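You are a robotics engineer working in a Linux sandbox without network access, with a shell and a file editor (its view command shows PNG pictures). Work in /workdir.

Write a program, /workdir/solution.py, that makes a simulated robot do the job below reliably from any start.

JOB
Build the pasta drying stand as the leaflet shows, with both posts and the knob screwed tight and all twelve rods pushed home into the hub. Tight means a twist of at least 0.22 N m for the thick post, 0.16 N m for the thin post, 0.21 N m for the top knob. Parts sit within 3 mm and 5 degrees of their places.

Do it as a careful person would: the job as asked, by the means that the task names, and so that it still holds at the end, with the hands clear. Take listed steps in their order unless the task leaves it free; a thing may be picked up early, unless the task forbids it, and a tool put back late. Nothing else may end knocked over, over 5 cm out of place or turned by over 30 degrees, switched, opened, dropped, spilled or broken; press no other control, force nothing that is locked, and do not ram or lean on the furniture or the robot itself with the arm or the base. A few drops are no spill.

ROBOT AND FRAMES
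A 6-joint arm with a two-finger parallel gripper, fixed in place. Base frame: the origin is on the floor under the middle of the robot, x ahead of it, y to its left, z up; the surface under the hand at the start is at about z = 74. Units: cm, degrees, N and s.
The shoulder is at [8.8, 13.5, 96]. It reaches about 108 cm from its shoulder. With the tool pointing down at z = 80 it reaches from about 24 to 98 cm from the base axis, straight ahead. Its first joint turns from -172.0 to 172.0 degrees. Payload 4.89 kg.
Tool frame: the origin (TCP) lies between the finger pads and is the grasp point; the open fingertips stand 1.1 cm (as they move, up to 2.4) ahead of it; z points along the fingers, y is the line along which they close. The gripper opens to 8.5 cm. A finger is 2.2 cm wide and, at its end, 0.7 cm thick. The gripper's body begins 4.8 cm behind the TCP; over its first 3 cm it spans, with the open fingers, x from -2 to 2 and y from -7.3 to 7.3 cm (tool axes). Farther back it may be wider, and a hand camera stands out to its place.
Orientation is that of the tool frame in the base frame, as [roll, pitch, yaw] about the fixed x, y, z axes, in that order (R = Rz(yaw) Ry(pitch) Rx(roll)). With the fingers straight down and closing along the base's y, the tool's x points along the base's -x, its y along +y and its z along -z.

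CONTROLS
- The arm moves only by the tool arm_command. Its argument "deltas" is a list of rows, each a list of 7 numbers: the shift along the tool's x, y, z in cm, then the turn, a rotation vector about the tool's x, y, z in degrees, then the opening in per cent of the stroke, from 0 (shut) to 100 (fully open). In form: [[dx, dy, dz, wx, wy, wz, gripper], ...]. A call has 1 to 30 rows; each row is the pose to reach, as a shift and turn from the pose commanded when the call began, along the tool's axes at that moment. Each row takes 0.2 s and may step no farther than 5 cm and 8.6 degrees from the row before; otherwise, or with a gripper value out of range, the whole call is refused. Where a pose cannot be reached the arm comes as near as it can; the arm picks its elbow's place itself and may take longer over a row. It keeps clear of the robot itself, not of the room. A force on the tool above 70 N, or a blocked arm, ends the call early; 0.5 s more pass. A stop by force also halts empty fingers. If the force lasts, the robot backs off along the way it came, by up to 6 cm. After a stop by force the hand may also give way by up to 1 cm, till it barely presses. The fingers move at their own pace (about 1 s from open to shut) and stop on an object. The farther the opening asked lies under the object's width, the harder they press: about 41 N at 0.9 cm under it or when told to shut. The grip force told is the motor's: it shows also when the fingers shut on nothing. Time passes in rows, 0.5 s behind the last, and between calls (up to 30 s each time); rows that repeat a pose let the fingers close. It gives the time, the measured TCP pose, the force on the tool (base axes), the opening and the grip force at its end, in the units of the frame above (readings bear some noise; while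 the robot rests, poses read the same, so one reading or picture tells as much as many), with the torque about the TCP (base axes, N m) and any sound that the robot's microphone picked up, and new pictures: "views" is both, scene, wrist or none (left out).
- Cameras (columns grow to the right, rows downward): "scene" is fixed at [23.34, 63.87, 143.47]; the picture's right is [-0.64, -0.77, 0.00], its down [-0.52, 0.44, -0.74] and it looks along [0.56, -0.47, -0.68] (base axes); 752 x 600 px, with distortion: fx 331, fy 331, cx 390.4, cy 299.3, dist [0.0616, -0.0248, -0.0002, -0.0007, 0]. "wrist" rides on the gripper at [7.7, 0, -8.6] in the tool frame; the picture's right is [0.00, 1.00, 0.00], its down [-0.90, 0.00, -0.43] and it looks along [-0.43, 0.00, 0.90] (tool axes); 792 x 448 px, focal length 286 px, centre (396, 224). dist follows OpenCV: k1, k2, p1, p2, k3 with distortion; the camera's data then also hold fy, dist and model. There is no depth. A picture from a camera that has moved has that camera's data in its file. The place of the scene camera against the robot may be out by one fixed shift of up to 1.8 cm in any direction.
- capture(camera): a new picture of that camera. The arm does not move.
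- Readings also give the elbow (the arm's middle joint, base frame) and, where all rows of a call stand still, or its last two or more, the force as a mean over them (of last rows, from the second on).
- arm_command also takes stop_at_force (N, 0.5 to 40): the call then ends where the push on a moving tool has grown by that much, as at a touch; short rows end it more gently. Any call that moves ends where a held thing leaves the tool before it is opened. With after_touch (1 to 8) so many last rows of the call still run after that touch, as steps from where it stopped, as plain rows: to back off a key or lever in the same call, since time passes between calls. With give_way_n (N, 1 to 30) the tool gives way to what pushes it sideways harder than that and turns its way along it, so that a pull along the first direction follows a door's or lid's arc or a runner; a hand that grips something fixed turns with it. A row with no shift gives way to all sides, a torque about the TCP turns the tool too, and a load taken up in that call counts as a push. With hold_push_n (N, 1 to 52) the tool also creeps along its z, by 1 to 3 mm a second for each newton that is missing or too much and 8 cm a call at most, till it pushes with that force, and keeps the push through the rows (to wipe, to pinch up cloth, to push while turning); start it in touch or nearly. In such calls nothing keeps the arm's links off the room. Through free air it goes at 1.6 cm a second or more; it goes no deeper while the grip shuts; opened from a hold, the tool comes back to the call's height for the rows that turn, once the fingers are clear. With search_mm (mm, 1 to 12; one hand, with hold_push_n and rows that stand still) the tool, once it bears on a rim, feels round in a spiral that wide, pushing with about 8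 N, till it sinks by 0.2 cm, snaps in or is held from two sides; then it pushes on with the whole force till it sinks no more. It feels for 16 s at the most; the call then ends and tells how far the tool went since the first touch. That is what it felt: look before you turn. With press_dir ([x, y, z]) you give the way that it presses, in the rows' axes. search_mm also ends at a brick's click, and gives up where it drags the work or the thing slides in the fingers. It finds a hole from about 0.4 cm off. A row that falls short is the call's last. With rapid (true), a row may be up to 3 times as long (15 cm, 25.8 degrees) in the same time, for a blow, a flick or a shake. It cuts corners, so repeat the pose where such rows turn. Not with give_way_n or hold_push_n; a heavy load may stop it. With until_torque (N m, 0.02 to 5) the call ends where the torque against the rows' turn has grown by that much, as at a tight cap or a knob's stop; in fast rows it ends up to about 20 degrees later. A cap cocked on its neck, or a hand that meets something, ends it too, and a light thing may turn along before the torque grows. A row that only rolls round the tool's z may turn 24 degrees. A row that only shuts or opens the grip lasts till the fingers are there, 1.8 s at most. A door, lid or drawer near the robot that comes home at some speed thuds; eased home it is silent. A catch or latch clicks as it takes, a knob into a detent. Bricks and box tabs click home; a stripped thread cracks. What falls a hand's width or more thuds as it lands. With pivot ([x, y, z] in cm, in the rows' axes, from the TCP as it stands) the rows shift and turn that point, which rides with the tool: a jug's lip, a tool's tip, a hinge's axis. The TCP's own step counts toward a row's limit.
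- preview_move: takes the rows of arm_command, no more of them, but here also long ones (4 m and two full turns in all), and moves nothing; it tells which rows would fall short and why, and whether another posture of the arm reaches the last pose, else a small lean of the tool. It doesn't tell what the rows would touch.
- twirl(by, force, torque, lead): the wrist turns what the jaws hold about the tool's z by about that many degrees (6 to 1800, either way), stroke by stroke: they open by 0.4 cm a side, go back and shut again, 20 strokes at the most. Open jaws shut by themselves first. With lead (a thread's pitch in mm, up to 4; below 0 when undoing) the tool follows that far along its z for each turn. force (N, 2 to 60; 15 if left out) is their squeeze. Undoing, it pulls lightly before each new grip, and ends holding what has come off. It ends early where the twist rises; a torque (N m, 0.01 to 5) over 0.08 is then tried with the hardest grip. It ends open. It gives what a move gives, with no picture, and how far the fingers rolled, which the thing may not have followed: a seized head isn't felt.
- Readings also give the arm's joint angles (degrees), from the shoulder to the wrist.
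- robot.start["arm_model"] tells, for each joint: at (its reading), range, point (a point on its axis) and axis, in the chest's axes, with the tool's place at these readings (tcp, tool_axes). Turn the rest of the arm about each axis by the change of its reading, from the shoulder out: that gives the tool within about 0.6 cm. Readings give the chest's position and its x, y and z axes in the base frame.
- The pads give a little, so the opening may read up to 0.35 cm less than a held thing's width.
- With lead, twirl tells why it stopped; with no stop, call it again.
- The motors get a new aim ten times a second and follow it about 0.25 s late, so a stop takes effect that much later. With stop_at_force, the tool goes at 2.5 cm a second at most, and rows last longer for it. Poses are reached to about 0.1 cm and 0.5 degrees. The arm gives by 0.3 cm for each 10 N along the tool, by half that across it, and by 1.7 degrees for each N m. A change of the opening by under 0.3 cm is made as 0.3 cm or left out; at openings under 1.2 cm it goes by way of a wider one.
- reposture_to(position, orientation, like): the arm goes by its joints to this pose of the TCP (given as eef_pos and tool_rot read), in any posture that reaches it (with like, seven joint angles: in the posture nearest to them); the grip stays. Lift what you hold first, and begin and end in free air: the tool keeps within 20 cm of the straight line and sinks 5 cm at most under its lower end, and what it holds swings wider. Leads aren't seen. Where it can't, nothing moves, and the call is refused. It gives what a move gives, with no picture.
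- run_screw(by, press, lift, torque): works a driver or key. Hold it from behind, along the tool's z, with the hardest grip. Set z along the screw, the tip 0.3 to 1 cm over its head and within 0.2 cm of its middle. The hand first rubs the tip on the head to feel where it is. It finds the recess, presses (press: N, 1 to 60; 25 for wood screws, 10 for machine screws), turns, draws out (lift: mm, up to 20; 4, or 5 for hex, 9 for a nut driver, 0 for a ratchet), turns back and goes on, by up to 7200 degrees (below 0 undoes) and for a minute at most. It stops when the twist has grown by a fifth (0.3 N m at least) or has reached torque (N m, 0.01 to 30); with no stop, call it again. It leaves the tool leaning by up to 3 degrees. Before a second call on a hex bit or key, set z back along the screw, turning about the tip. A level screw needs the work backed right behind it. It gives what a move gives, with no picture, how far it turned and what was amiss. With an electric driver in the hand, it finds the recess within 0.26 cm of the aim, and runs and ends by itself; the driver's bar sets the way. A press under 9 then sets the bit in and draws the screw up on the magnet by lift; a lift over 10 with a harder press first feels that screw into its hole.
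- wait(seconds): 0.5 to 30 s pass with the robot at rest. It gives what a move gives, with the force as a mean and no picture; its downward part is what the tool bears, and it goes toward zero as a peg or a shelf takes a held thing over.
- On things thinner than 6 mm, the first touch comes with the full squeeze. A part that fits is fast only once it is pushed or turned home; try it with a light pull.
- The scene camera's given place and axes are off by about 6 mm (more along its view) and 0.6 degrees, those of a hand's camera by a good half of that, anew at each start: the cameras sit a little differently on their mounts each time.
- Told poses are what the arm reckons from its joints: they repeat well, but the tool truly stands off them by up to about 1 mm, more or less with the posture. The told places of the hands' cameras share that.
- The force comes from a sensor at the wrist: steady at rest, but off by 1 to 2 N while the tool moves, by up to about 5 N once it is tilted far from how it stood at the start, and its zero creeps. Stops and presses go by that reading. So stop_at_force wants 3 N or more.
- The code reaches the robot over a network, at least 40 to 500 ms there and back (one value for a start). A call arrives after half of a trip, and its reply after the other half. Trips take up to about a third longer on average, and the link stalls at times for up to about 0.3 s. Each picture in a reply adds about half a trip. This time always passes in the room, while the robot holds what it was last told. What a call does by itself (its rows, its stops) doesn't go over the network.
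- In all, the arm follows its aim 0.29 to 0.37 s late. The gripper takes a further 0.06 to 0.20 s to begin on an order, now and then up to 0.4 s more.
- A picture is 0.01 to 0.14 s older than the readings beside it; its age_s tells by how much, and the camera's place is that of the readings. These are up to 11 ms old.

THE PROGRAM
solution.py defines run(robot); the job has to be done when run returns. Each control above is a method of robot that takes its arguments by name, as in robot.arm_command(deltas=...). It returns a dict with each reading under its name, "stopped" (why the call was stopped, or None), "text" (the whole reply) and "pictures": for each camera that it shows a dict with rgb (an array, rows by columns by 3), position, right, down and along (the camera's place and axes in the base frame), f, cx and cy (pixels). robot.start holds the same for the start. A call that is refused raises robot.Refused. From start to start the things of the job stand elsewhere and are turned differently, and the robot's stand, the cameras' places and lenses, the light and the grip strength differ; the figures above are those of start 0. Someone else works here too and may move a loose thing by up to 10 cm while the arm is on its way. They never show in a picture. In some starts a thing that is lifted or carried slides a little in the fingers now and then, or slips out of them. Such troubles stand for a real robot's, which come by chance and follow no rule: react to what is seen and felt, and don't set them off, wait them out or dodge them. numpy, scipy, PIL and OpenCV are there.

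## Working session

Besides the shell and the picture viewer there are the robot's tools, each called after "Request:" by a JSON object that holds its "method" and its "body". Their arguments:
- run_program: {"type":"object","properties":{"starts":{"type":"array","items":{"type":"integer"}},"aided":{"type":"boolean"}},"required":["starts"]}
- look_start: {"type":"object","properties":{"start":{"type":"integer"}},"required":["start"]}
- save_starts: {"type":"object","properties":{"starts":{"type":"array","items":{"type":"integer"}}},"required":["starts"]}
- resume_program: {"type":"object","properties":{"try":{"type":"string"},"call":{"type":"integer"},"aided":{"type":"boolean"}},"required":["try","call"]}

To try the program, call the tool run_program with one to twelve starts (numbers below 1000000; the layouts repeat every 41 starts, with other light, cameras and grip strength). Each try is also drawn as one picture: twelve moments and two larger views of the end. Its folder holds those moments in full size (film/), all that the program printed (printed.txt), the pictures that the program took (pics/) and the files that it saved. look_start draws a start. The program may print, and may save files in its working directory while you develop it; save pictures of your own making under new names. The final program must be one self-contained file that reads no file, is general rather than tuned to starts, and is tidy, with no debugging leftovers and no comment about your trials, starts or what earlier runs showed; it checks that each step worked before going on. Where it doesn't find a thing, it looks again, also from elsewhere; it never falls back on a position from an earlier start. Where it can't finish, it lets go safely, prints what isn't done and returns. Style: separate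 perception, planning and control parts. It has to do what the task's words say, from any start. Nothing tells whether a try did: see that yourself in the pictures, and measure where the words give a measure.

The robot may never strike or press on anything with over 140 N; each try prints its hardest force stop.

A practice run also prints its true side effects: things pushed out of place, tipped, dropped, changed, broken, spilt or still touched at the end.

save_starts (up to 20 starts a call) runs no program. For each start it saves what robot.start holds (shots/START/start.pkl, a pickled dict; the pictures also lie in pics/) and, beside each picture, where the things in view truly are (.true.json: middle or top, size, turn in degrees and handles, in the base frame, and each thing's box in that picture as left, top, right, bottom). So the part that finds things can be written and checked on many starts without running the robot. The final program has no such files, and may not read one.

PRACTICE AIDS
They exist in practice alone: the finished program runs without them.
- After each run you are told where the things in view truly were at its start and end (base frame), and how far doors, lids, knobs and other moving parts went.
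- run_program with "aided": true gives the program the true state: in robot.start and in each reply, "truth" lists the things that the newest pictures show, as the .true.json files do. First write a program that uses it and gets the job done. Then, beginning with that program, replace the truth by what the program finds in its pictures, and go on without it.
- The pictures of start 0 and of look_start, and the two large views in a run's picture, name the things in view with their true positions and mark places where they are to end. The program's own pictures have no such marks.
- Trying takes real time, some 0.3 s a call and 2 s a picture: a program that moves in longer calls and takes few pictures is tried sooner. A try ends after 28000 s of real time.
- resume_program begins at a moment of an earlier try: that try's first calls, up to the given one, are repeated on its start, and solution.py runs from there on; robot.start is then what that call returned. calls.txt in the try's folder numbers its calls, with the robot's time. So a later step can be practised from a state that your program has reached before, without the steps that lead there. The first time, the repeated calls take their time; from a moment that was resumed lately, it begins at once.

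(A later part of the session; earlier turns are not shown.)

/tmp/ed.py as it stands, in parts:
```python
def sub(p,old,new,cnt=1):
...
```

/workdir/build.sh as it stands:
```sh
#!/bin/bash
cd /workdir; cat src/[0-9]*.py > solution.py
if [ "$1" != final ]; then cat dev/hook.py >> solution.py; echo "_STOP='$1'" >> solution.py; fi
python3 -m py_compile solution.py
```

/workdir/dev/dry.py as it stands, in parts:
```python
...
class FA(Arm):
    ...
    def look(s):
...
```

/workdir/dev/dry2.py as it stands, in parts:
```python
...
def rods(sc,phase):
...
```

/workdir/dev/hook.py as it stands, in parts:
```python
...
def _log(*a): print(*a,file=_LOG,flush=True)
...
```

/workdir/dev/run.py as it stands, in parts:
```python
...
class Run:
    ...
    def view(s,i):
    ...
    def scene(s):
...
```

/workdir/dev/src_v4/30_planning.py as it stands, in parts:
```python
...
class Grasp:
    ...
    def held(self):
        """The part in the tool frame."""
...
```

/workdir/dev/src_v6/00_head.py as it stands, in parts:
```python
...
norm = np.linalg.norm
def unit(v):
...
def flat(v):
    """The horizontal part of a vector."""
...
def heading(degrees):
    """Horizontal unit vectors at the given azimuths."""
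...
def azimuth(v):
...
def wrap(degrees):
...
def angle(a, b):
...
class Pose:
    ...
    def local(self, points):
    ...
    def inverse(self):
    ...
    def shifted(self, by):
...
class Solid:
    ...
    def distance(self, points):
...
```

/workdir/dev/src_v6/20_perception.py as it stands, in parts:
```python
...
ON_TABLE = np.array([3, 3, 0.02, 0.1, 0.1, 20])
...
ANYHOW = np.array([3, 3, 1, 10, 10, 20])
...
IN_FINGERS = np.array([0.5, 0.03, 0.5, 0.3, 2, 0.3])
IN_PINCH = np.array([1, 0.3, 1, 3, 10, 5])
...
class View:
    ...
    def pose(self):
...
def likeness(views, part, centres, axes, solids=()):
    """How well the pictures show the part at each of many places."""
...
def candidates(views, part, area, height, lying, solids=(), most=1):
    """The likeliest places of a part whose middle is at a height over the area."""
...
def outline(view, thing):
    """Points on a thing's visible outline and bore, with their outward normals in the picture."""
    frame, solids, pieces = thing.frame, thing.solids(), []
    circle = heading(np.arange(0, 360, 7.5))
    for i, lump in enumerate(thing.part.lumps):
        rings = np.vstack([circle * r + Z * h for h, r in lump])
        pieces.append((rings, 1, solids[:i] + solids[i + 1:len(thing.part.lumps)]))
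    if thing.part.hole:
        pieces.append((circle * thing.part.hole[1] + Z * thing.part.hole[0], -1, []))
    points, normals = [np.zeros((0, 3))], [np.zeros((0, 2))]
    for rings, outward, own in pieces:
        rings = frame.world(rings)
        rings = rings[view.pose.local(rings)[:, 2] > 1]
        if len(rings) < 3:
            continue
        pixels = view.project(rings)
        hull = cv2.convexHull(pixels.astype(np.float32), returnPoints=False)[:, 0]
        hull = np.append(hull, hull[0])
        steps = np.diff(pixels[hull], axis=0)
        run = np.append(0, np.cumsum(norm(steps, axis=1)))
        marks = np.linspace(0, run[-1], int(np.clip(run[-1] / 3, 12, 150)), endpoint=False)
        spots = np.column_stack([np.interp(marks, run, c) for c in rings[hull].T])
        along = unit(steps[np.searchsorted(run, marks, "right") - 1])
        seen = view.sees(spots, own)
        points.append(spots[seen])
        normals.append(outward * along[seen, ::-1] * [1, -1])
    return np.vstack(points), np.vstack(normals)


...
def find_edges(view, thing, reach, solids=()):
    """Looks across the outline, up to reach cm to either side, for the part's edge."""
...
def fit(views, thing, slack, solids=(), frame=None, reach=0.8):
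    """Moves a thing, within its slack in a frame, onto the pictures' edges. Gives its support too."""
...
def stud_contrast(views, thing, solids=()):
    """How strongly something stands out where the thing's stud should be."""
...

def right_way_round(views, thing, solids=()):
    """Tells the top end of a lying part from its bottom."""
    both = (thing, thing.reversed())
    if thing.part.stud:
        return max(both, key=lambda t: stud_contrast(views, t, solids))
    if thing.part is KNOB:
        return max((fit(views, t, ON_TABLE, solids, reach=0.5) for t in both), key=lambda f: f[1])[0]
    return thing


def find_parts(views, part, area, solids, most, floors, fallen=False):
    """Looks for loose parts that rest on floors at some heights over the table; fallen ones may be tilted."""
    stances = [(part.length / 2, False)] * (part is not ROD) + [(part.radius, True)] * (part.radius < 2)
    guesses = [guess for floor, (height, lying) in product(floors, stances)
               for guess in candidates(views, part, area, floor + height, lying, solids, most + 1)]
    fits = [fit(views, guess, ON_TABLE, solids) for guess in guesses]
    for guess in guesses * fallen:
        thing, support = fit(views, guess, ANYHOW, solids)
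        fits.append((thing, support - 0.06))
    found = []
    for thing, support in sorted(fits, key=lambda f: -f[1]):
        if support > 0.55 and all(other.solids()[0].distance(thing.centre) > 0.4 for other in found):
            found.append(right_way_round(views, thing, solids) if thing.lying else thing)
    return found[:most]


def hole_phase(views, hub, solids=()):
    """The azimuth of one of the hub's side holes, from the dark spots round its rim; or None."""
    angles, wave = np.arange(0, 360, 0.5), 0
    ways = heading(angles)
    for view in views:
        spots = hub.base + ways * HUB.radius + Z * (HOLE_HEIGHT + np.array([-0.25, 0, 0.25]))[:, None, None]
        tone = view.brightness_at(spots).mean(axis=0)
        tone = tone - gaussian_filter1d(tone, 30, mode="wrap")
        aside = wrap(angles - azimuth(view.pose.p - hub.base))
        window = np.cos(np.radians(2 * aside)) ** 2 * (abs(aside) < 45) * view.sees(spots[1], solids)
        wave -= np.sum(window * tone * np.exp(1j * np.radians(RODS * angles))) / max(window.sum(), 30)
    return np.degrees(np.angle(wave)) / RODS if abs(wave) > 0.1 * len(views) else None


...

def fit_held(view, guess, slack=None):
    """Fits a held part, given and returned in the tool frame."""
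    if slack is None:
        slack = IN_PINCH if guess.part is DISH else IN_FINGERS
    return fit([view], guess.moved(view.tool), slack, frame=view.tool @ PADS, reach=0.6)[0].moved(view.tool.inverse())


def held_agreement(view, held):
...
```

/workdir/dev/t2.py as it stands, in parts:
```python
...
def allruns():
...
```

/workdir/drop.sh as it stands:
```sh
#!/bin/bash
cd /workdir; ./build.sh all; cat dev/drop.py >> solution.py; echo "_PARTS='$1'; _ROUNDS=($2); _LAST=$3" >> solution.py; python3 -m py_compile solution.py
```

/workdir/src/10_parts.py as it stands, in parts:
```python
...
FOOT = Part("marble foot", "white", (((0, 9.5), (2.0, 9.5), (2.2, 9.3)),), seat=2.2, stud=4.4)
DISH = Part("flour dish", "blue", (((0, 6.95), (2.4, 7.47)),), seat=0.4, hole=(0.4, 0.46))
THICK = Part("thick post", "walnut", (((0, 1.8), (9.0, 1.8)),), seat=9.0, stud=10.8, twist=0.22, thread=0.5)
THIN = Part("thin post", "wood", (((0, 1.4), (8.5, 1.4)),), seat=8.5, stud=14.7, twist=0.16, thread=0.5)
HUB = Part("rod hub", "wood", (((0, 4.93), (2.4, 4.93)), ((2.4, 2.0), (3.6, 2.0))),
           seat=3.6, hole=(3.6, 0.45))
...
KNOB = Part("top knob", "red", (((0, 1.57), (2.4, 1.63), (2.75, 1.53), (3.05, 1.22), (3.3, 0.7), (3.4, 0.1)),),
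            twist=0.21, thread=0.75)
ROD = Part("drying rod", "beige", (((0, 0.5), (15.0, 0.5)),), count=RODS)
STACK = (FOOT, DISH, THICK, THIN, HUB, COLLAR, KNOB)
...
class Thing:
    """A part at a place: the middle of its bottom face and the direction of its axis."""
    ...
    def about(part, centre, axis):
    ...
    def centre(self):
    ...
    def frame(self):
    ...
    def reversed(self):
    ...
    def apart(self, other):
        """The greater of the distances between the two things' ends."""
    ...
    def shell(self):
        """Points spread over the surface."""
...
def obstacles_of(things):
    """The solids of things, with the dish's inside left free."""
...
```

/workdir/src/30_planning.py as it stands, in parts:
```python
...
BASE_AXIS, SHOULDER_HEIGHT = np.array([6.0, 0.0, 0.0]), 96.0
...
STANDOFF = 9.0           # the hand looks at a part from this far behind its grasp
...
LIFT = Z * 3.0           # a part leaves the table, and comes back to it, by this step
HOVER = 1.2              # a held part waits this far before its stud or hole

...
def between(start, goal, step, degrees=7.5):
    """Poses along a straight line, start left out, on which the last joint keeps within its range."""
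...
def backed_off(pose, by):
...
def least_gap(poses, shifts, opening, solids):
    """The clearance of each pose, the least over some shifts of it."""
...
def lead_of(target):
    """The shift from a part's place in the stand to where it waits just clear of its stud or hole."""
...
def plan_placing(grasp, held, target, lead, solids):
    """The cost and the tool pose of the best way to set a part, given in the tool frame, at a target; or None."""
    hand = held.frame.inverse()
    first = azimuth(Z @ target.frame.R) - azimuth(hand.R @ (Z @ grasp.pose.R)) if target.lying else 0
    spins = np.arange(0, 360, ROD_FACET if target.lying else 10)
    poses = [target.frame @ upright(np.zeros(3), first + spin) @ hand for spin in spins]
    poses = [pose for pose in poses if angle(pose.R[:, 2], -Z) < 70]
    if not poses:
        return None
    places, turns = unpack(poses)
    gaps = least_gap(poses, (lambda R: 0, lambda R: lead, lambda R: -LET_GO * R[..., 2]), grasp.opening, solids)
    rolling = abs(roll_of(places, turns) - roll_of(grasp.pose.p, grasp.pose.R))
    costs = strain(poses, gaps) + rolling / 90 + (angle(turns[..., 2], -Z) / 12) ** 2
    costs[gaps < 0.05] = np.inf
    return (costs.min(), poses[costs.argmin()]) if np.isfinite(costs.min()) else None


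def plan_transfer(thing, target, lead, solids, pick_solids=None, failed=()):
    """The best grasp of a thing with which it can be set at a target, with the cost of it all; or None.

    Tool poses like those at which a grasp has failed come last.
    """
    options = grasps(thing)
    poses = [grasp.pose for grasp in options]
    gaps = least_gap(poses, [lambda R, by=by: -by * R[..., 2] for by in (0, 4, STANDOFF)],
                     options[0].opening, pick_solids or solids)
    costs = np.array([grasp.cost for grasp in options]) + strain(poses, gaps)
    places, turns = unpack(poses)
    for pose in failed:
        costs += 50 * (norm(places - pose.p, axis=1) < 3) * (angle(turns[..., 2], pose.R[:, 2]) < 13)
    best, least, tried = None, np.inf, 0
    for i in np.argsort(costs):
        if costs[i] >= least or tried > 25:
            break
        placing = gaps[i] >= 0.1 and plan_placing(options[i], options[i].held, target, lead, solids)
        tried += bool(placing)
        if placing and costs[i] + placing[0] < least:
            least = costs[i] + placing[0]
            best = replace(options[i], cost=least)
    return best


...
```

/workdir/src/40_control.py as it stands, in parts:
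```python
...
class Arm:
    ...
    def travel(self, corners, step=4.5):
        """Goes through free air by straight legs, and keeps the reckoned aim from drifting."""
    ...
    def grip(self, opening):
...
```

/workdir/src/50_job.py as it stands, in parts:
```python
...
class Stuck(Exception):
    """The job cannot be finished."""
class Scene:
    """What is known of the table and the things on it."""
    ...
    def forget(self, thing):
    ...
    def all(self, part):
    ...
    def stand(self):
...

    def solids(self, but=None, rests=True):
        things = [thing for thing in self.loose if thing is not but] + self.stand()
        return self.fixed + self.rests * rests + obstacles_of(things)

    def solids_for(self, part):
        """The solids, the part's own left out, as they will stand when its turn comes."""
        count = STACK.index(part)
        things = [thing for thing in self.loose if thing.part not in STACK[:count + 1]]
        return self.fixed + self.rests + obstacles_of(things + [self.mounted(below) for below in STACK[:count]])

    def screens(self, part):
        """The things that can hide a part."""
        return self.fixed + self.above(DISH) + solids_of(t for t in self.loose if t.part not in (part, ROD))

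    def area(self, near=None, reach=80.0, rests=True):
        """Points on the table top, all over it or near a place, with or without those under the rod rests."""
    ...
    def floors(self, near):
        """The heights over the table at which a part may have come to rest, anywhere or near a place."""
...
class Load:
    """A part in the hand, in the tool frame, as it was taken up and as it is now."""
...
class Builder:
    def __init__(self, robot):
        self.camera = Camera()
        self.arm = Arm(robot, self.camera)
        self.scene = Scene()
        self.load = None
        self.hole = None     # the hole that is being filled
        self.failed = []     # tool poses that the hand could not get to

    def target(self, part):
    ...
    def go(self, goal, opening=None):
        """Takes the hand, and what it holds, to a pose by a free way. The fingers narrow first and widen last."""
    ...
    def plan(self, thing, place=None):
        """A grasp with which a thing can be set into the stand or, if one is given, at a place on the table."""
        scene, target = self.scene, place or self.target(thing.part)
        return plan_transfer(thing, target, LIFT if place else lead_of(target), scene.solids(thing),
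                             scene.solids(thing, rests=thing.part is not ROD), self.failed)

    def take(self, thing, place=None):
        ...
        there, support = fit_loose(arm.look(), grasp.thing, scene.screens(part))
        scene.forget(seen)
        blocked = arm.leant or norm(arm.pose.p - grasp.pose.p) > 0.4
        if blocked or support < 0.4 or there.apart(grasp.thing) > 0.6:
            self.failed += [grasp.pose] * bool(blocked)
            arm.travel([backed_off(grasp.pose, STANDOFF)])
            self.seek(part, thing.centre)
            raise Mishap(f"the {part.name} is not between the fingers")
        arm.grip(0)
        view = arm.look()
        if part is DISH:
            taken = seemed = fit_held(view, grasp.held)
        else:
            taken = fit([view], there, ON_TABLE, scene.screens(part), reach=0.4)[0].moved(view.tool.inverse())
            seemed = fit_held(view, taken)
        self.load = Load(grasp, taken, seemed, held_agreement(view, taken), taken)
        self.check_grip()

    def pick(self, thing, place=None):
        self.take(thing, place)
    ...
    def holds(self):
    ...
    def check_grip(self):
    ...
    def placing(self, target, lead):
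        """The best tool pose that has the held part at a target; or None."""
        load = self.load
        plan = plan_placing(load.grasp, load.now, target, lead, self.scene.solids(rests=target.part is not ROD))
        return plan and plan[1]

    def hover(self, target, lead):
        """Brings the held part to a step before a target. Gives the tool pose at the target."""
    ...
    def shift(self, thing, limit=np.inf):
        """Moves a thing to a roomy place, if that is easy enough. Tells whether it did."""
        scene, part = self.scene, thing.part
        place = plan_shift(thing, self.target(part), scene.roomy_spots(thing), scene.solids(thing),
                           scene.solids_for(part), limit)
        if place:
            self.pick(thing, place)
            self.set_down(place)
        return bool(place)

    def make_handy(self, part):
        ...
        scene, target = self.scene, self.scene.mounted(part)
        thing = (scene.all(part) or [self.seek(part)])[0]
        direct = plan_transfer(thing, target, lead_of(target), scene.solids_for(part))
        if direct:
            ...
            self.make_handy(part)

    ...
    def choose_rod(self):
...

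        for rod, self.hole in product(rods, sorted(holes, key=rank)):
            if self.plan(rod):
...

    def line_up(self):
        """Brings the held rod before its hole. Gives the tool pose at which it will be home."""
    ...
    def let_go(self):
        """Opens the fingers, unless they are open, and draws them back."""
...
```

```bash
cd /workdir; cat > /tmp/e1.py <<'E'
from ed import *
P='src/30_planning.py'; J='src/50_job.py'; A='src/10_parts.py'; V='src/20_perception.py'
sub(V,'''        pieces.append((circle * thing.part.hole[1] + Z * thing.part.hole[0], -1, []))''','''        height, radius = thing.part.hole
        pieces.append((circle * radius + Z * height * (frame.local(view.pose.p)[2] > 0), -1, []))''')
E
PYTHONPATH=dev python3 /tmp/e1.py; cd dev; cat > t6.py <<'E'
from run import *
import re
def seeks(d,name):
    L=open('/workdir/'+d+'/log.txt').read(); out=[]
    for m in re.finditer(r'>> seek %s.*\n((?: .*\n)+)'%name,L): out.append([int(x) for x in re.findall(r' look (\d+)',m[1])][:3])
    return out
if __name__=='__main__':
  for d,k in (('runs/039_start7',0),('runs/039_start9',-1),('runs/039_start10',0),('runs/039_start14',0),('runs/039_start18',0),('runs/039_start5',0),('runs/040_start68',0)):
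    r=Run(d); sc=r.scene(); sc.built=[FOOT,DISH,THICK,THIN]; sc.loose=[t for t in sc.loose if t.part not in (DISH,THICK,THIN,HUB)]
    vs=[r.view(i) for i in seeks(d,'rod hub')[k]]; sol=sc.screens(HUB); area=sc.area(sc.foot,45)
    print(d)
    for fl in sc.floors(sc.foot):
        for g in candidates(vs,HUB,area,fl+1.2,False,sol,2):
            o=[]
            for h in (g,g.reversed()):
                t,s=fit(vs,h,ANYHOW,sol); n=sum(len(find_edges(v,t,0.12,sol).points) for v in vs); o.append('%s %s %.2f n%d'%(t.centre-sc.foot,t.axis,s,n))
            print('  %.1f'%fl,g.centre-sc.foot,'%.2f'%likeness(vs,HUB,g.centre[None],g.axis[None],sol)[0],*o,sep=' | ')
E
python3 t6.py
```

```text
runs/039_start7
  0.0 | [ 0.  -9.5  1.2] | 0.75 | [ 0.19 -8.79  1.57] [-0.14 -0.2   0.97] 0.26 n397 | [ 0.11 -8.81  1.74] [ 0.06  0.23 -0.97] 0.31 n291
  0.0 | [-19.5 -17.    1.2] | 0.38 | [-19.85 -16.93   0.8 ] [-0.04 -0.2   0.98] 0.23 n321 | [-19.81 -17.16   0.98] [-0.01  0.31 -0.95] 0.27 n231
  1.6 | [-0.5 -9.   2.8] | 0.75 | [ 0.11 -8.98  2.87] [-0.   -0.06  1.  ] 0.28 n411 | [ 0.13 -8.94  2.79] [-0.01  0.15 -0.99] 0.28 n298
  1.6 | [-23.  -25.    2.8] | 0.40 | [-23.14 -25.15   2.31] [ 0.02 -0.06  1.  ] 0.16 n261 | [-23.18 -25.13   2.52] [ 0.06  0.25 -0.97] 0.22 n182
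  2.6 | [-0.5 -9.   3.8] | 0.75 | [-0.09 -9.15  3.95] [-0.13 -0.03  0.99] 0.28 n423 | [ 0.   -9.39  4.32] [-0.04  0.16 -0.99] 0.34 n308
  4.6 | [-0.5 -9.5  5.8] | 0.63 | [-0.07 -9.66  4.82] [-0.11 -0.16  0.98] 0.31 n429 | [-0.02 -9.53  4.55] [ 0.1   0.09 -0.99] 0.37 n311
  4.6 | [-20.5 -19.    5.8] | 0.43 | [-20.39 -18.78   5.83] [-0.08 -0.15  0.99] 0.19 n303 | [-20.4  -18.79   5.89] [ 0.05  0.18 -0.98] 0.20 n229
runs/039_start9
  0.0 | [  3.  -16.    1.2] | 0.93 | [  2.62 -16.33   0.03] [-0.01 -0.01  1.  ] 0.57 n366 | [  2.62 -16.33   0.02] [ 0.01  0.01 -1.  ] 0.82 n263
  1.6 | [  2.  -16.    2.8] | 0.82 | [  2.61 -16.33   0.05] [-0.01 -0.02  1.  ] 0.56 n366 | [  2.62 -16.33   0.03] [ 0.01  0.01 -1.  ] 0.82 n263
  2.6 | [  2.5 -16.    3.8] | 0.67 | [  2.3  -15.93   2.83] [ 0.17 -0.12  0.98] 0.25 n390 | [  2.71 -16.38   0.84] [-0.17  0.24 -0.96] 0.65 n263
  4.6 | [  2.  -16.5   5.8] | 0.50 | [  2.59 -16.55   3.11] [ 0.02 -0.09  1.  ] 0.13 n399 | [  2.69 -16.64   3.43] [-0.06  0.17 -0.98] 0.16 n288
  4.6 | [ 8.  25.   5.8] | 0.41 | [ 8.5  25.53  5.36] [0.03 0.11 0.99] 0.21 n217 | [ 7.66 24.73  5.51] [ 0.09 -0.03 -1.  ] 0.25 n159
runs/039_start10
  0.0 | [ -2.  -19.    1.2] | 0.93 | [ -2.06 -19.03   2.54] [-0.04 -0.03  1.  ] 0.65 n400 | [ -2.05 -19.03   2.49] [ 0.02  0.01 -1.  ] 0.98 n292
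  1.6 | [ -2.  -19.    2.8] | 0.92 | [ -2.07 -19.03   2.56] [-0.04 -0.03  1.  ] 0.65 n400 | [ -2.05 -19.03   2.5 ] [ 0.02  0.01 -1.  ] 0.97 n292
  2.6 | [ -2.  -19.    3.8] | 0.92 | [ -2.07 -19.03   2.57] [-0.04 -0.03  1.  ] 0.64 n400 | [ -2.05 -19.03   2.51] [ 0.02  0.02 -1.  ] 0.98 n292
  4.6 | [ -2.  -18.5   5.8] | 0.66 | [ -2.05 -19.08   4.02] [ 0.08 -0.05  1.  ] 0.31 n415 | [ -2.05 -19.03   2.53] [ 0.02  0.02 -1.  ] 0.97 n291
runs/039_start14
  0.0 | [  2.  -19.    1.2] | 0.94 | [  1.78 -18.85   2.5 ] [-0.01 -0.01  1.  ] 0.62 n398 | [  1.79 -18.85   2.47] [ 0.01 -0.01 -1.  ] 0.96 n290
  1.6 | [  1.5 -19.    2.8] | 0.94 | [  1.78 -18.85   2.51] [-0.01 -0.01  1.  ] 0.63 n398 | [  1.78 -18.84   2.48] [ 0.01 -0.01 -1.  ] 0.95 n290
  2.6 | [  2.  -19.    3.8] | 0.95 | [  1.78 -18.84   2.52] [-0.01 -0.01  1.  ] 0.63 n398 | [  1.78 -18.84   2.48] [ 0.01 -0.01 -1.  ] 0.95 n290
  4.6 | [  1.  -18.5   5.8] | 0.67 | [  1.77 -18.84   2.52] [-0.01 -0.01  1.  ] 0.63 n398 | [  1.78 -18.84   2.49] [ 0.01 -0.   -1.  ] 0.95 n290
runs/039_start18
  0.0 | [ -0.5 -18.    1.2] | 0.93 | [ -0.37 -17.72   2.47] [-0.01 -0.    1.  ] 0.63 n385 | [ -0.37 -17.71   2.44] [ 0.01 -0.01 -1.  ] 0.95 n281
  1.6 | [  0.  -17.5   2.8] | 0.94 | [ -0.37 -17.72   2.47] [-0.01 -0.01  1.  ] 0.63 n385 | [ -0.37 -17.71   2.44] [ 0.01 -0.01 -1.  ] 0.95 n281
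  2.6 | [ -0.5 -18.    3.8] | 0.94 | [ -0.38 -17.72   2.49] [-0.01 -0.01  1.  ] 0.63 n385 | [ -0.37 -17.71   2.45] [ 0.01 -0.01 -1.  ] 0.95 n281
  4.6 | [ -1.  -17.5   5.8] | 0.66 | [ -0.38 -17.71   2.49] [-0.02 -0.01  1.  ] 0.63 n385 | [ -0.37 -17.71   2.46] [ 0.01 -0.   -1.  ] 0.95 n281
runs/039_start5
  0.0 | [  1.  -27.    1.2] | 0.93 | [  1.05 -27.13   1.29] [0. 0. 1.] 0.89 n290 | [  1.05 -27.13   1.3 ] [-0.01 -0.   -1.  ] 0.86 n219
  1.6 | [  0.5 -26.5   2.8] | 0.92 | [  1.05 -27.12   1.3 ] [0. 0. 1.] 0.89 n290 | [  1.05 -27.12   1.31] [-0.01  0.   -1.  ] 0.85 n219
  2.6 | [  0.5 -25.5   3.8] | 0.89 | [  1.05 -27.12   1.31] [0. 0. 1.] 0.89 n290 | [  1.05 -27.12   1.32] [-0.01  0.   -1.  ] 0.85 n219
  4.6 | [ -1.  -24.    5.8] | 0.66 | [ -0.93 -23.83   5.52] [ 0.03 -0.03  1.  ] 0.18 n367 | [  1.05 -27.12   1.33] [-0.01  0.   -1.  ] 0.85 n219
runs/040_start68
  0.0 | [-10.5 -36.    1.2] | 0.95 | [-10.15 -36.2    1.28] [-0.    0.01  1.  ] 0.94 n388 | [-10.15 -36.2    1.32] [ 0.    0.01 -1.  ] 0.87 n283
  1.6 | [-10.5 -36.    2.8] | 0.94 | [-10.15 -36.2    1.29] [-0.    0.01  1.  ] 0.94 n388 | [-10.15 -36.19   1.33] [ 0.    0.01 -1.  ] 0.87 n283
  2.6 | [-10.  -35.5   3.8] | 0.82 | [-10.15 -36.2    1.29] [-0.    0.01  1.  ] 0.94 n388 | [-10.15 -36.2    1.33] [ 0.01  0.01 -1.  ] 0.86 n283
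  4.6 | [-10.  -35.5   5.8] | 0.52 | [-10.19 -36.17   3.12] [0.06 0.06 1.  ] 0.38 n406 | [-10.2  -36.25   2.57] [-0.04 -0.07 -1.  ] 0.52 n292
```

```bash
cd /workdir; cat > /tmp/e1.py <<'E'
from ed import *
P='src/30_planning.py'; J='src/50_job.py'; A='src/10_parts.py'; V='src/20_perception.py'
between(V,'def right_way_round','def hole_phase','''def right_way_round(views, thing, solids=()):
    """Tells the top end of a lying part from its bottom."""
    both = (thing, thing.reversed())
    if thing.part.stud:
        return max(both, key=lambda t: stud_contrast(views, t, solids))
    if thing.part is KNOB:
        return max((fit(views, t, ON_TABLE, solids, reach=0.5) for t in both), key=lambda f: f[1])[0]
    return thing


def fit_fallen(views, guess, solids):
    """Fits a part that may have come to rest tilted or overturned. Gives its support too, less some doubt."""
    leans = Z * np.array([[-0.45], [-0.2], [0.2], [0.45]]) if guess.lying else 0.55 * heading(np.arange(0, 360, 60))
    best = fit(views, guess, ANYHOW, solids)
    for lean in leans if best[1] < 0.7 else ():
        tilted = Thing.about(guess.part, guess.centre, unit(guess.axis + lean))
        best = max(best, fit(views, tilted, ANYHOW, solids, reach=1.2), key=lambda f: f[1])
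    thing, support = best
    if thing.part is HUB:
        overturned, other = fit(views, thing.reversed(), ANYHOW, solids)
        thing, support = (overturned, other) if other > support + 0.14 else best
    return thing, support - 0.06


def find_parts(views, part, area, solids, most, floors, fallen=False):
    """Looks for loose parts that rest on floors at some heights over the table."""
    stances = [(part.length / 2, False)] * (part is not ROD) + [(part.radius, True)] * (part.radius < 2)
    guesses = [guess for floor, (height, lying) in product(floors, stances)
               for guess in candidates(views, part, area, floor + height, lying, solids, most + 1)]
    fits = [fit(views, guess, ON_TABLE, solids) for guess in guesses]
    fits += [fit_fallen(views, guess, solids) for guess in guesses if fallen]
    found = []
    for thing, support in sorted(fits, key=lambda f: -f[1]):
        if support > 0.55 and all(other.solids()[0].distance(thing.centre) > 0.4 for other in found):
            found.append(right_way_round(views, thing, solids) if thing.lying else thing)
    return found[:most]


''')
sub(V,'''def fit_held(view, guess, slack=None):
    """Fits a held part, given and returned in the tool frame."""
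    if slack is None:
        slack = IN_PINCH if guess.part is DISH else IN_FINGERS
''','''def fit_held(view, guess, slack=None):
    """Fits a held part, given and returned in the tool frame."""
    if slack is None:
        slack = IN_PINCH if abs(guess.axis[1]) > 0.7 else IN_FINGERS
''')
sub(J,'''        arm.grip(0)
        view = arm.look()
        if part is DISH:
''','''        arm.grip(0)
        if thing.overturned:
            arm.travel([arm.aim.shifted(LIFT)], 1)
        view = arm.look()
        if part is DISH or thing.overturned:
''')
sub(J,'''        self.load = Load(grasp, taken, seemed, held_agreement(view, taken), taken)
        self.check_grip()
''','''        self.load = Load(grasp, taken, seemed, held_agreement(view, taken), taken)
        self.failed += [grasp.pose] * (not self.holds())
        self.check_grip()
''')
sub(J,"# tool poses that the hand could not get to","# tool poses at which a grasp has failed")
between(J,'''        for rod, self.hole in product(rods''','''    def line_up''','''        for rod in rods:
            for self.hole in sorted(holes, key=rank):
                if self.plan(rod):
                    return rod
            if self.shift(rod):
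                return scene.loose[-1]
        raise Stuck("no rod can be brought to the next hole")

''')
sub(J,'''        count = STACK.index(part)
        things = [thing for thing in self.loose if thing.part not in STACK[:count + 1]]
''','''        count = STACK.index(part)
        things = [thing for thing in self.loose if thing.part not in STACK[:count + 1]]
''')
between(J,'    def solids(self, but','    def screens','''    def supports(self, thing):
        """The rod rests that a thing does not lie in."""
        return [rest for rest in self.rests if thing is None or rest.distance(thing.centre) > 1.0]

    def solids(self, but=None):
        """All that stands in the way, but for a thing and what it lies in."""
        things = [thing for thing in self.loose if thing is not but] + self.stand()
        return self.fixed + self.supports(but) + obstacles_of(things)

    def solids_for(self, thing):
        """The solids, but for a thing, as they will stand when its turn comes."""
        if thing.part is ROD:
            return self.solids(thing)
        count = STACK.index(thing.part)
        things = [other for other in self.loose if other.part not in STACK[:count + 1]]
        return self.fixed + self.supports(thing) + obstacles_of(things + list(map(self.mounted, STACK[:count])))

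''')
sub(J,'''        return plan_transfer(thing, target, LIFT if place else lead_of(target), scene.solids(thing),
                             scene.solids(thing, rests=thing.part is not ROD), self.failed)''','''        return plan_transfer(thing, target, LIFT if place else lead_of(target), scene.solids(thing), self.failed)''')
sub(J,"self.scene.solids(rests=target.part is not ROD))","self.scene.solids(target))")
sub(J,"scene.solids_for(part), limit)","scene.solids_for(thing), limit)")
sub(J,"scene.solids_for(part))","scene.solids_for(thing))")
sub(P,"solids, pick_solids=None, failed=()):","solids, failed=()):")
sub(P,'''    gaps = least_gap(poses, [lambda R, by=by: -by * R[..., 2] for by in (0, 4, STANDOFF)],
                     options[0].opening, pick_solids or solids)''','''    gaps = least_gap(poses, [lambda R, by=by: -by * R[..., 2] for by in (0, 4, STANDOFF)], options[0].opening, solids)''')
sub(J,"def supports(self, thing):","def other_rests(self, thing):"); sub(J,"self.supports(","self.other_rests(",0)
E
PYTHONPATH=dev python3 /tmp/e1.py; cd dev; cat > t7.py <<'E'
from t6 import *
for d,k in (('runs/039_start7',0),('runs/039_start9',-1),('runs/039_start10',0),('runs/039_start14',0),('runs/039_start18',0),('runs/039_start5',0),('runs/040_start68',0)):
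    r=Run(d); sc=r.scene(); sc.built=[FOOT,DISH,THICK,THIN]; sc.loose=[t for t in sc.loose if t.part not in (DISH,THICK,THIN,HUB)]
    vs=[r.view(i) for i in seeks(d,'rod hub')[k]]; sol=sc.screens(HUB); area=sc.area(sc.foot,45); t0=time.time()
    for t in find_parts(vs,HUB,area,sol,1,sc.floors(sc.foot),True): print(d,t.centre-sc.foot,t.axis,fit(vs,t,ON_TABLE,sol)[1],time.time()-t0)
E
python3 t7.py; (python3 dry.py 0 1 2 3 4 5 6 7 8 9 10 11 12 13 14 15 16 17 18 19 > /tmp/d1.txt 2>&1 &) ; timeout 570 python3 dry.py 20 21 22 23 24 25 26 27 28 29 30 31 32 33 34 35 36 37 38 39 > /tmp/d2.txt 2>&1; cat /tmp/d1.txt /tmp/d2.txt | cut -c1-260
```

```text
runs/039_start7 [-0.01 -9.41  4.36] [ 0.08 -0.68  0.73] 0.8604060913705583 2.8125929832458496
runs/039_start9 [  2.62 -16.33   0.  ] [ 0.01  0.   -1.  ] 0.8174904942965779 2.062958002090454
runs/039_start10 [ -2.05 -19.03   2.5 ] [ 0.02  0.01 -1.  ] 0.9726027397260274 1.8063957691192627
runs/039_start14 [  1.78 -18.84   2.47] [ 0.01 -0.01 -1.  ] 0.9551724137931035 1.7343957424163818
runs/039_start18 [ -0.37 -17.71   2.44] [ 0.01 -0.01 -1.  ] 0.9537366548042705 1.751262903213501
runs/039_start5 [  1.07 -27.17   1.21] [-0.  0.  1.] 0.8931034482758621 0.9384784698486328
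runs/040_start68 [-10.15 -36.22   1.21] [0. 0. 1.] 0.9405684754521964 0.9679906368255615
Still running in the background as job /tmp/bash_jobs.1000/23599de26a8e (pid 9583).
```

```bash
sleep 20; cat /tmp/d1.txt /tmp/d2.txt | cut -c1-260; pgrep -fa dry.py
```

```text
0; 21s; 1049; ; h11 b23
1; 21s; 1102; ; h11 b23
2; 18s; 1070; ; h11 b0F
3; 17s; 1096; ; h11 b23
4; 22s; 1066; 
5; 41s; 1186; ; shift thick post [ 74. -43.]>[ 45. -56.] c1 l-0 b0
6; 22s; 1079; 
7; 21s; 1098; ; h11 b-23
8; 28s; 1170; ; shift top knob [101. -24.]>[ 57. -45.] c7 l20 b-0; h11 b-23; h10 b0F
9; 28s; 1108; ; h11 b-23
10; 23s; 1055; ; h11 b0F
11; 46s; 1165; ; shift thick post [ 77. -45.]>[ 46. -62.] c2 l-0 b0; h10 b-23
12; 28s; 1143; ; h10 b23
13; 44s; 1197; ; shift thick post [ 63. -53.]>[ 70. -43.] c1 l-0 b0; h11 b0F
14; 35s; 1119; ; shift thick post [ 57. -37.]>[ 28. -53.] c2 l-0 b0
15; 21s; 1157; ; drying rod c39
16; 23s; 1080; 
17; 25s; 1217; ; shift top knob [103. -19.]>[ 28. -59.] c7 l20 b0; h11 b0F
18; 24s; 1050; ; h10 b23
19; 39s; 1124; ; shift thick post [ 74. -42.]>[ 13. -62.] c0 l-0 b0; h10 b23
20; 41s; 1233; ; shift thick post [ 70. -43.]>[ 58. -13.] c2 l-0 b0; shift brass collar [ 74. -28.]>[ 18. -59.] c0 l-0 b-0; h11 b-23
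21; 22s; 1171; ; shift top knob [104. -16.]>[ 64. -29.] c7 l20 b-0
22; 44s; 1217; ; shift thick post [ 69. -50.]>[ 23. -58.] c5 l-11 b0; shift brass collar [ 88. -34.]>[ 58. -36.] c0 l-0 b-0; h11 b23
23; 23s; 1109; ; h11 b0F
24; 26s; 1075; 
25; 42s; 1155; ; shift thick post [ 82. -33.]>[ 61. -12.] c0 l-0 b0
26; 26s; 1118; ; h11 b-23
27; 25s; 1154; 
28; 29s; 1169; ; shift brass collar [110.  -9.]>[ 55. -31.] c20 l40 b-0
29; 23s; 1046; ; h11 b0F
30; 49s; 1468; ; shift thick post [ 88. -23.]>[ 26. -53.] c0 l-0 b0; shift brass collar [102. -28.]>[ 41. -65.] c7 l20 b-0; shift top knob [ 80. -10.]>[ 51. -75.] c0 l0 b-0; h11 b-15
31; 30s; 1102; 
32; 31s; 1032; {'ramble8+': 1}; top knob sideways; drying rod c47; h11 b-23; h0 b45; h10 b-23; h1 b23; h9 b-23; h2 b23; final 1
33; 43s; 1165; ; shift thick post [ 53. -43.]>[ 20. -58.] c12 l-0 b0
34; 22s; 1127; ; h11 b-15
35; 40s; 1182; ; shift brass collar [103.   1.]>[ 58. -31.] c7 l20 b-0; h5 b-7; h4 b-7; drying rod c48; h6 b7; h7 b7; h11 b0F
36; 20s; 1090; ; h11 b-15
37; 25s; 1186; ; shift brass collar [103. -28.]>[ 55. -23.] c33 l40 b-0; drying rod c43; h10 b-23; h11 b23
```

```bash
cd /workdir; cat > /tmp/e1.py <<'E'
from ed import *
P='src/30_planning.py'; J='src/50_job.py'; A='src/10_parts.py'; V='src/20_perception.py'
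sub(P,'''    hand = held.frame.inverse()
    first =''','''    if lead[2] < HOVER and norm(held.base) > OVERHANG:
        return None
    hand = held.frame.inverse()
    first =''')
sub(P,"HOVER = 1.2 ","OVERHANG = 11.5          # a rod that is held farther from its end cannot be steered into its hole\nHOVER = 1.2 ")
sub(J,'''        for rod in rods:
            for self.hole in sorted(holes, key=rank):
                if self.plan(rod):
                    return rod
            if self.shift(rod):
                return scene.loose[-1]
''','''        for last_resort, rod in product((False, True), rods):
            for self.hole in sorted(holes, key=rank):
                if self.plan(rod):
                    return rod
            if (last_resort or scene.other_rests(rod) == scene.rests) and self.shift(rod):
                return scene.loose[-1]
''')
E
PYTHONPATH=dev python3 /tmp/e1.py; cd dev; cat > t8.py <<'E'
"""random fallen rods: can they be planned?"""
from dry import *
from t2 import allruns
A=allruns(); rng=np.random.default_rng(int(sys.argv[1])); res={}
for it in range(int(sys.argv[2])):
    k=rng.choice(list(A)); sc=Run(A[k]).scene()
    b=Builder.__new__(Builder); b.scene=sc; b.arm=a=FA(); a.b=b; b.load=None; b.hole=None; b.failed=[]
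    n=int(rng.integers(0,12)); sc.built=list(STACK); sc.tight=set(STACK); rods=sorted(sc.all(ROD),key=lambda r:norm(r.centre-sc.foot)); sc.phase=rng.uniform(0,30)
    h0=int(rng.integers(12)); sc.filled={(h0+i)%12 for i in range(n)}; sc.loose=rods[n+1:]
    while True:
        c=sc.foot+heading(rng.uniform(0,360))*rng.uniform(10,28)+Z*.5; rod=Thing.about(ROD,c,heading(rng.uniform(0,360)))
        if min(s.distance(rod.shell()).min() for s in sc.solids())>0 and np.all(abs(sc.table.local(c)[:2])<[34,60]): break
    sc.loose.append(rod); b.hole=(h0+n)%12; t0=time.time()
    def take(t,pl=None):
        g=b.plan(t,pl); b.go(backed_off(g.pose,STANDOFF),g.opening); a.aim=g.pose; sc.forget(t); b.load=Load(g,g.held,g.held,1,g.held); a.opening=0; b.g=g
    b.take=take
    try:
        g=b.plan(rod)
        if g: b.pick(rod); T=b.target(ROD); b.hover(T,lead_of(T)); o='direct'
        else: o='shift' if b.shift(rod) else 'NONE'
    except (Mishap,Stuck) as e: o='ERR '+str(e)
    res[o]=res.get(o,0)+1
    if o!='direct' or g.cost>40: print(k,'n',n,'r %.0f az %.0f rel %.0f'%(norm(flat(c-sc.foot)),wrap(azimuth(c-sc.foot)-azimuth(sc.foot-BASE_AXIS)),angle(rod.axis,flat(c-sc.foot))),o,o!='NONE' and hasattr(b,'g') and 'c%.0f l%.0f'%(b.g.cost,np.degrees(np.arcsin(b.g.pose.R[2,0]))),'%.0fs'%(time.time()-t0),flush=True)
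print(res)
E
(timeout 500 python3 t8.py 1 40 > /tmp/d1.txt 2>&1 &); timeout 500 python3 t8.py 2 40 > /tmp/d2.txt 2>&1; sleep 5; cat /tmp/d1.txt /tmp/d2.txt
```

```text
18 n 6 r 24 az 43 rel 176 NONE False 11s
20 n 4 r 20 az 47 rel 151 shift c70 l52 25s
3 n 11 r 19 az 79 rel 92 direct c77 l52 1s
14 n 8 r 24 az 11 rel 65 NONE False 13s
5 n 4 r 24 az 32 rel 134 NONE False 11s
12 n 5 r 18 az 38 rel 124 NONE False 18s
39 n 5 r 17 az -123 rel 83 direct c53 l-22 3s
3 n 0 r 13 az 37 rel 129 direct c65 l-42 2s
18 n 6 r 19 az 89 rel 4 direct c80 l52 3s
38 n 8 r 20 az 86 rel 93 direct c43 l-32 1s
31 n 10 r 12 az 160 rel 86 shift c64 l-42 34s
36 n 10 r 11 az -44 rel 96 NONE False 34s
{'NONE': 5, 'direct': 33, 'shift': 2}
32 n 11 r 18 az 79 rel 173 NONE False 20s
35 n 7 r 15 az 25 rel 41 NONE False 15s
29 n 4 r 13 az 37 rel 73 direct c75 l52 2s
20 n 9 r 11 az 19 rel 89 NONE False 25s
38 n 6 r 28 az 36 rel 158 NONE False 9s
4 n 8 r 12 az 141 rel 103 direct c61 l-42 2s
21 n 9 r 14 az 1 rel 109 NONE False 22s
38 n 7 r 18 az 49 rel 179 direct c57 l22 1s
21 n 7 r 13 az 108 rel 54 shift c65 l-22 21s
28 n 8 r 24 az 96 rel 156 NONE False 40s
19 n 11 r 13 az 11 rel 71 NONE False 29s
39 n 1 r 12 az 164 rel 75 direct c44 l-22 1s
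19 n 10 r 21 az 5 rel 79 NONE False 11s
39 n 8 r 24 az 55 rel 111 direct c50 l-42 1s
12 n 5 r 16 az 36 rel 87 shift c52 l42 16s
10 n 10 r 19 az 47 rel 75 NONE False 11s
33 n 4 r 18 az 62 rel 120 shift c69 l-42 19s
27 n 8 r 16 az 63 rel 124 NONE False 15s
{'direct': 27, 'NONE': 10, 'shift': 3}
```

```bash
cd /workdir; cat >> dev/drop.py <<'E'
_lost=[]
_all=Scene.all
Scene.all=lambda self,part:[t for t in _all(self,part) if all(t.apart(o)>3 and t.apart(o.reversed())>3 for o in _lost)]
_persist=Builder.persist
def persist(self,step,*a):
    while True:
        try: return _persist(self,step,*a)
        except Stuck as e:
            if step.__name__!='fill' or 'practice' in str(e): raise
            _log('## GAVE UP',e); self.let_go(); _lost.extend(t for t in self.scene.all(ROD) if self.scene.other_rests(t)==self.scene.rests)
            if not self.scene.all(ROD): raise
Builder.persist=persist
E
./drop.sh "drying rod hub" "0,1,2,3,4,5,6,7,8,9,10,11" 12
```

```text
(no output)
```

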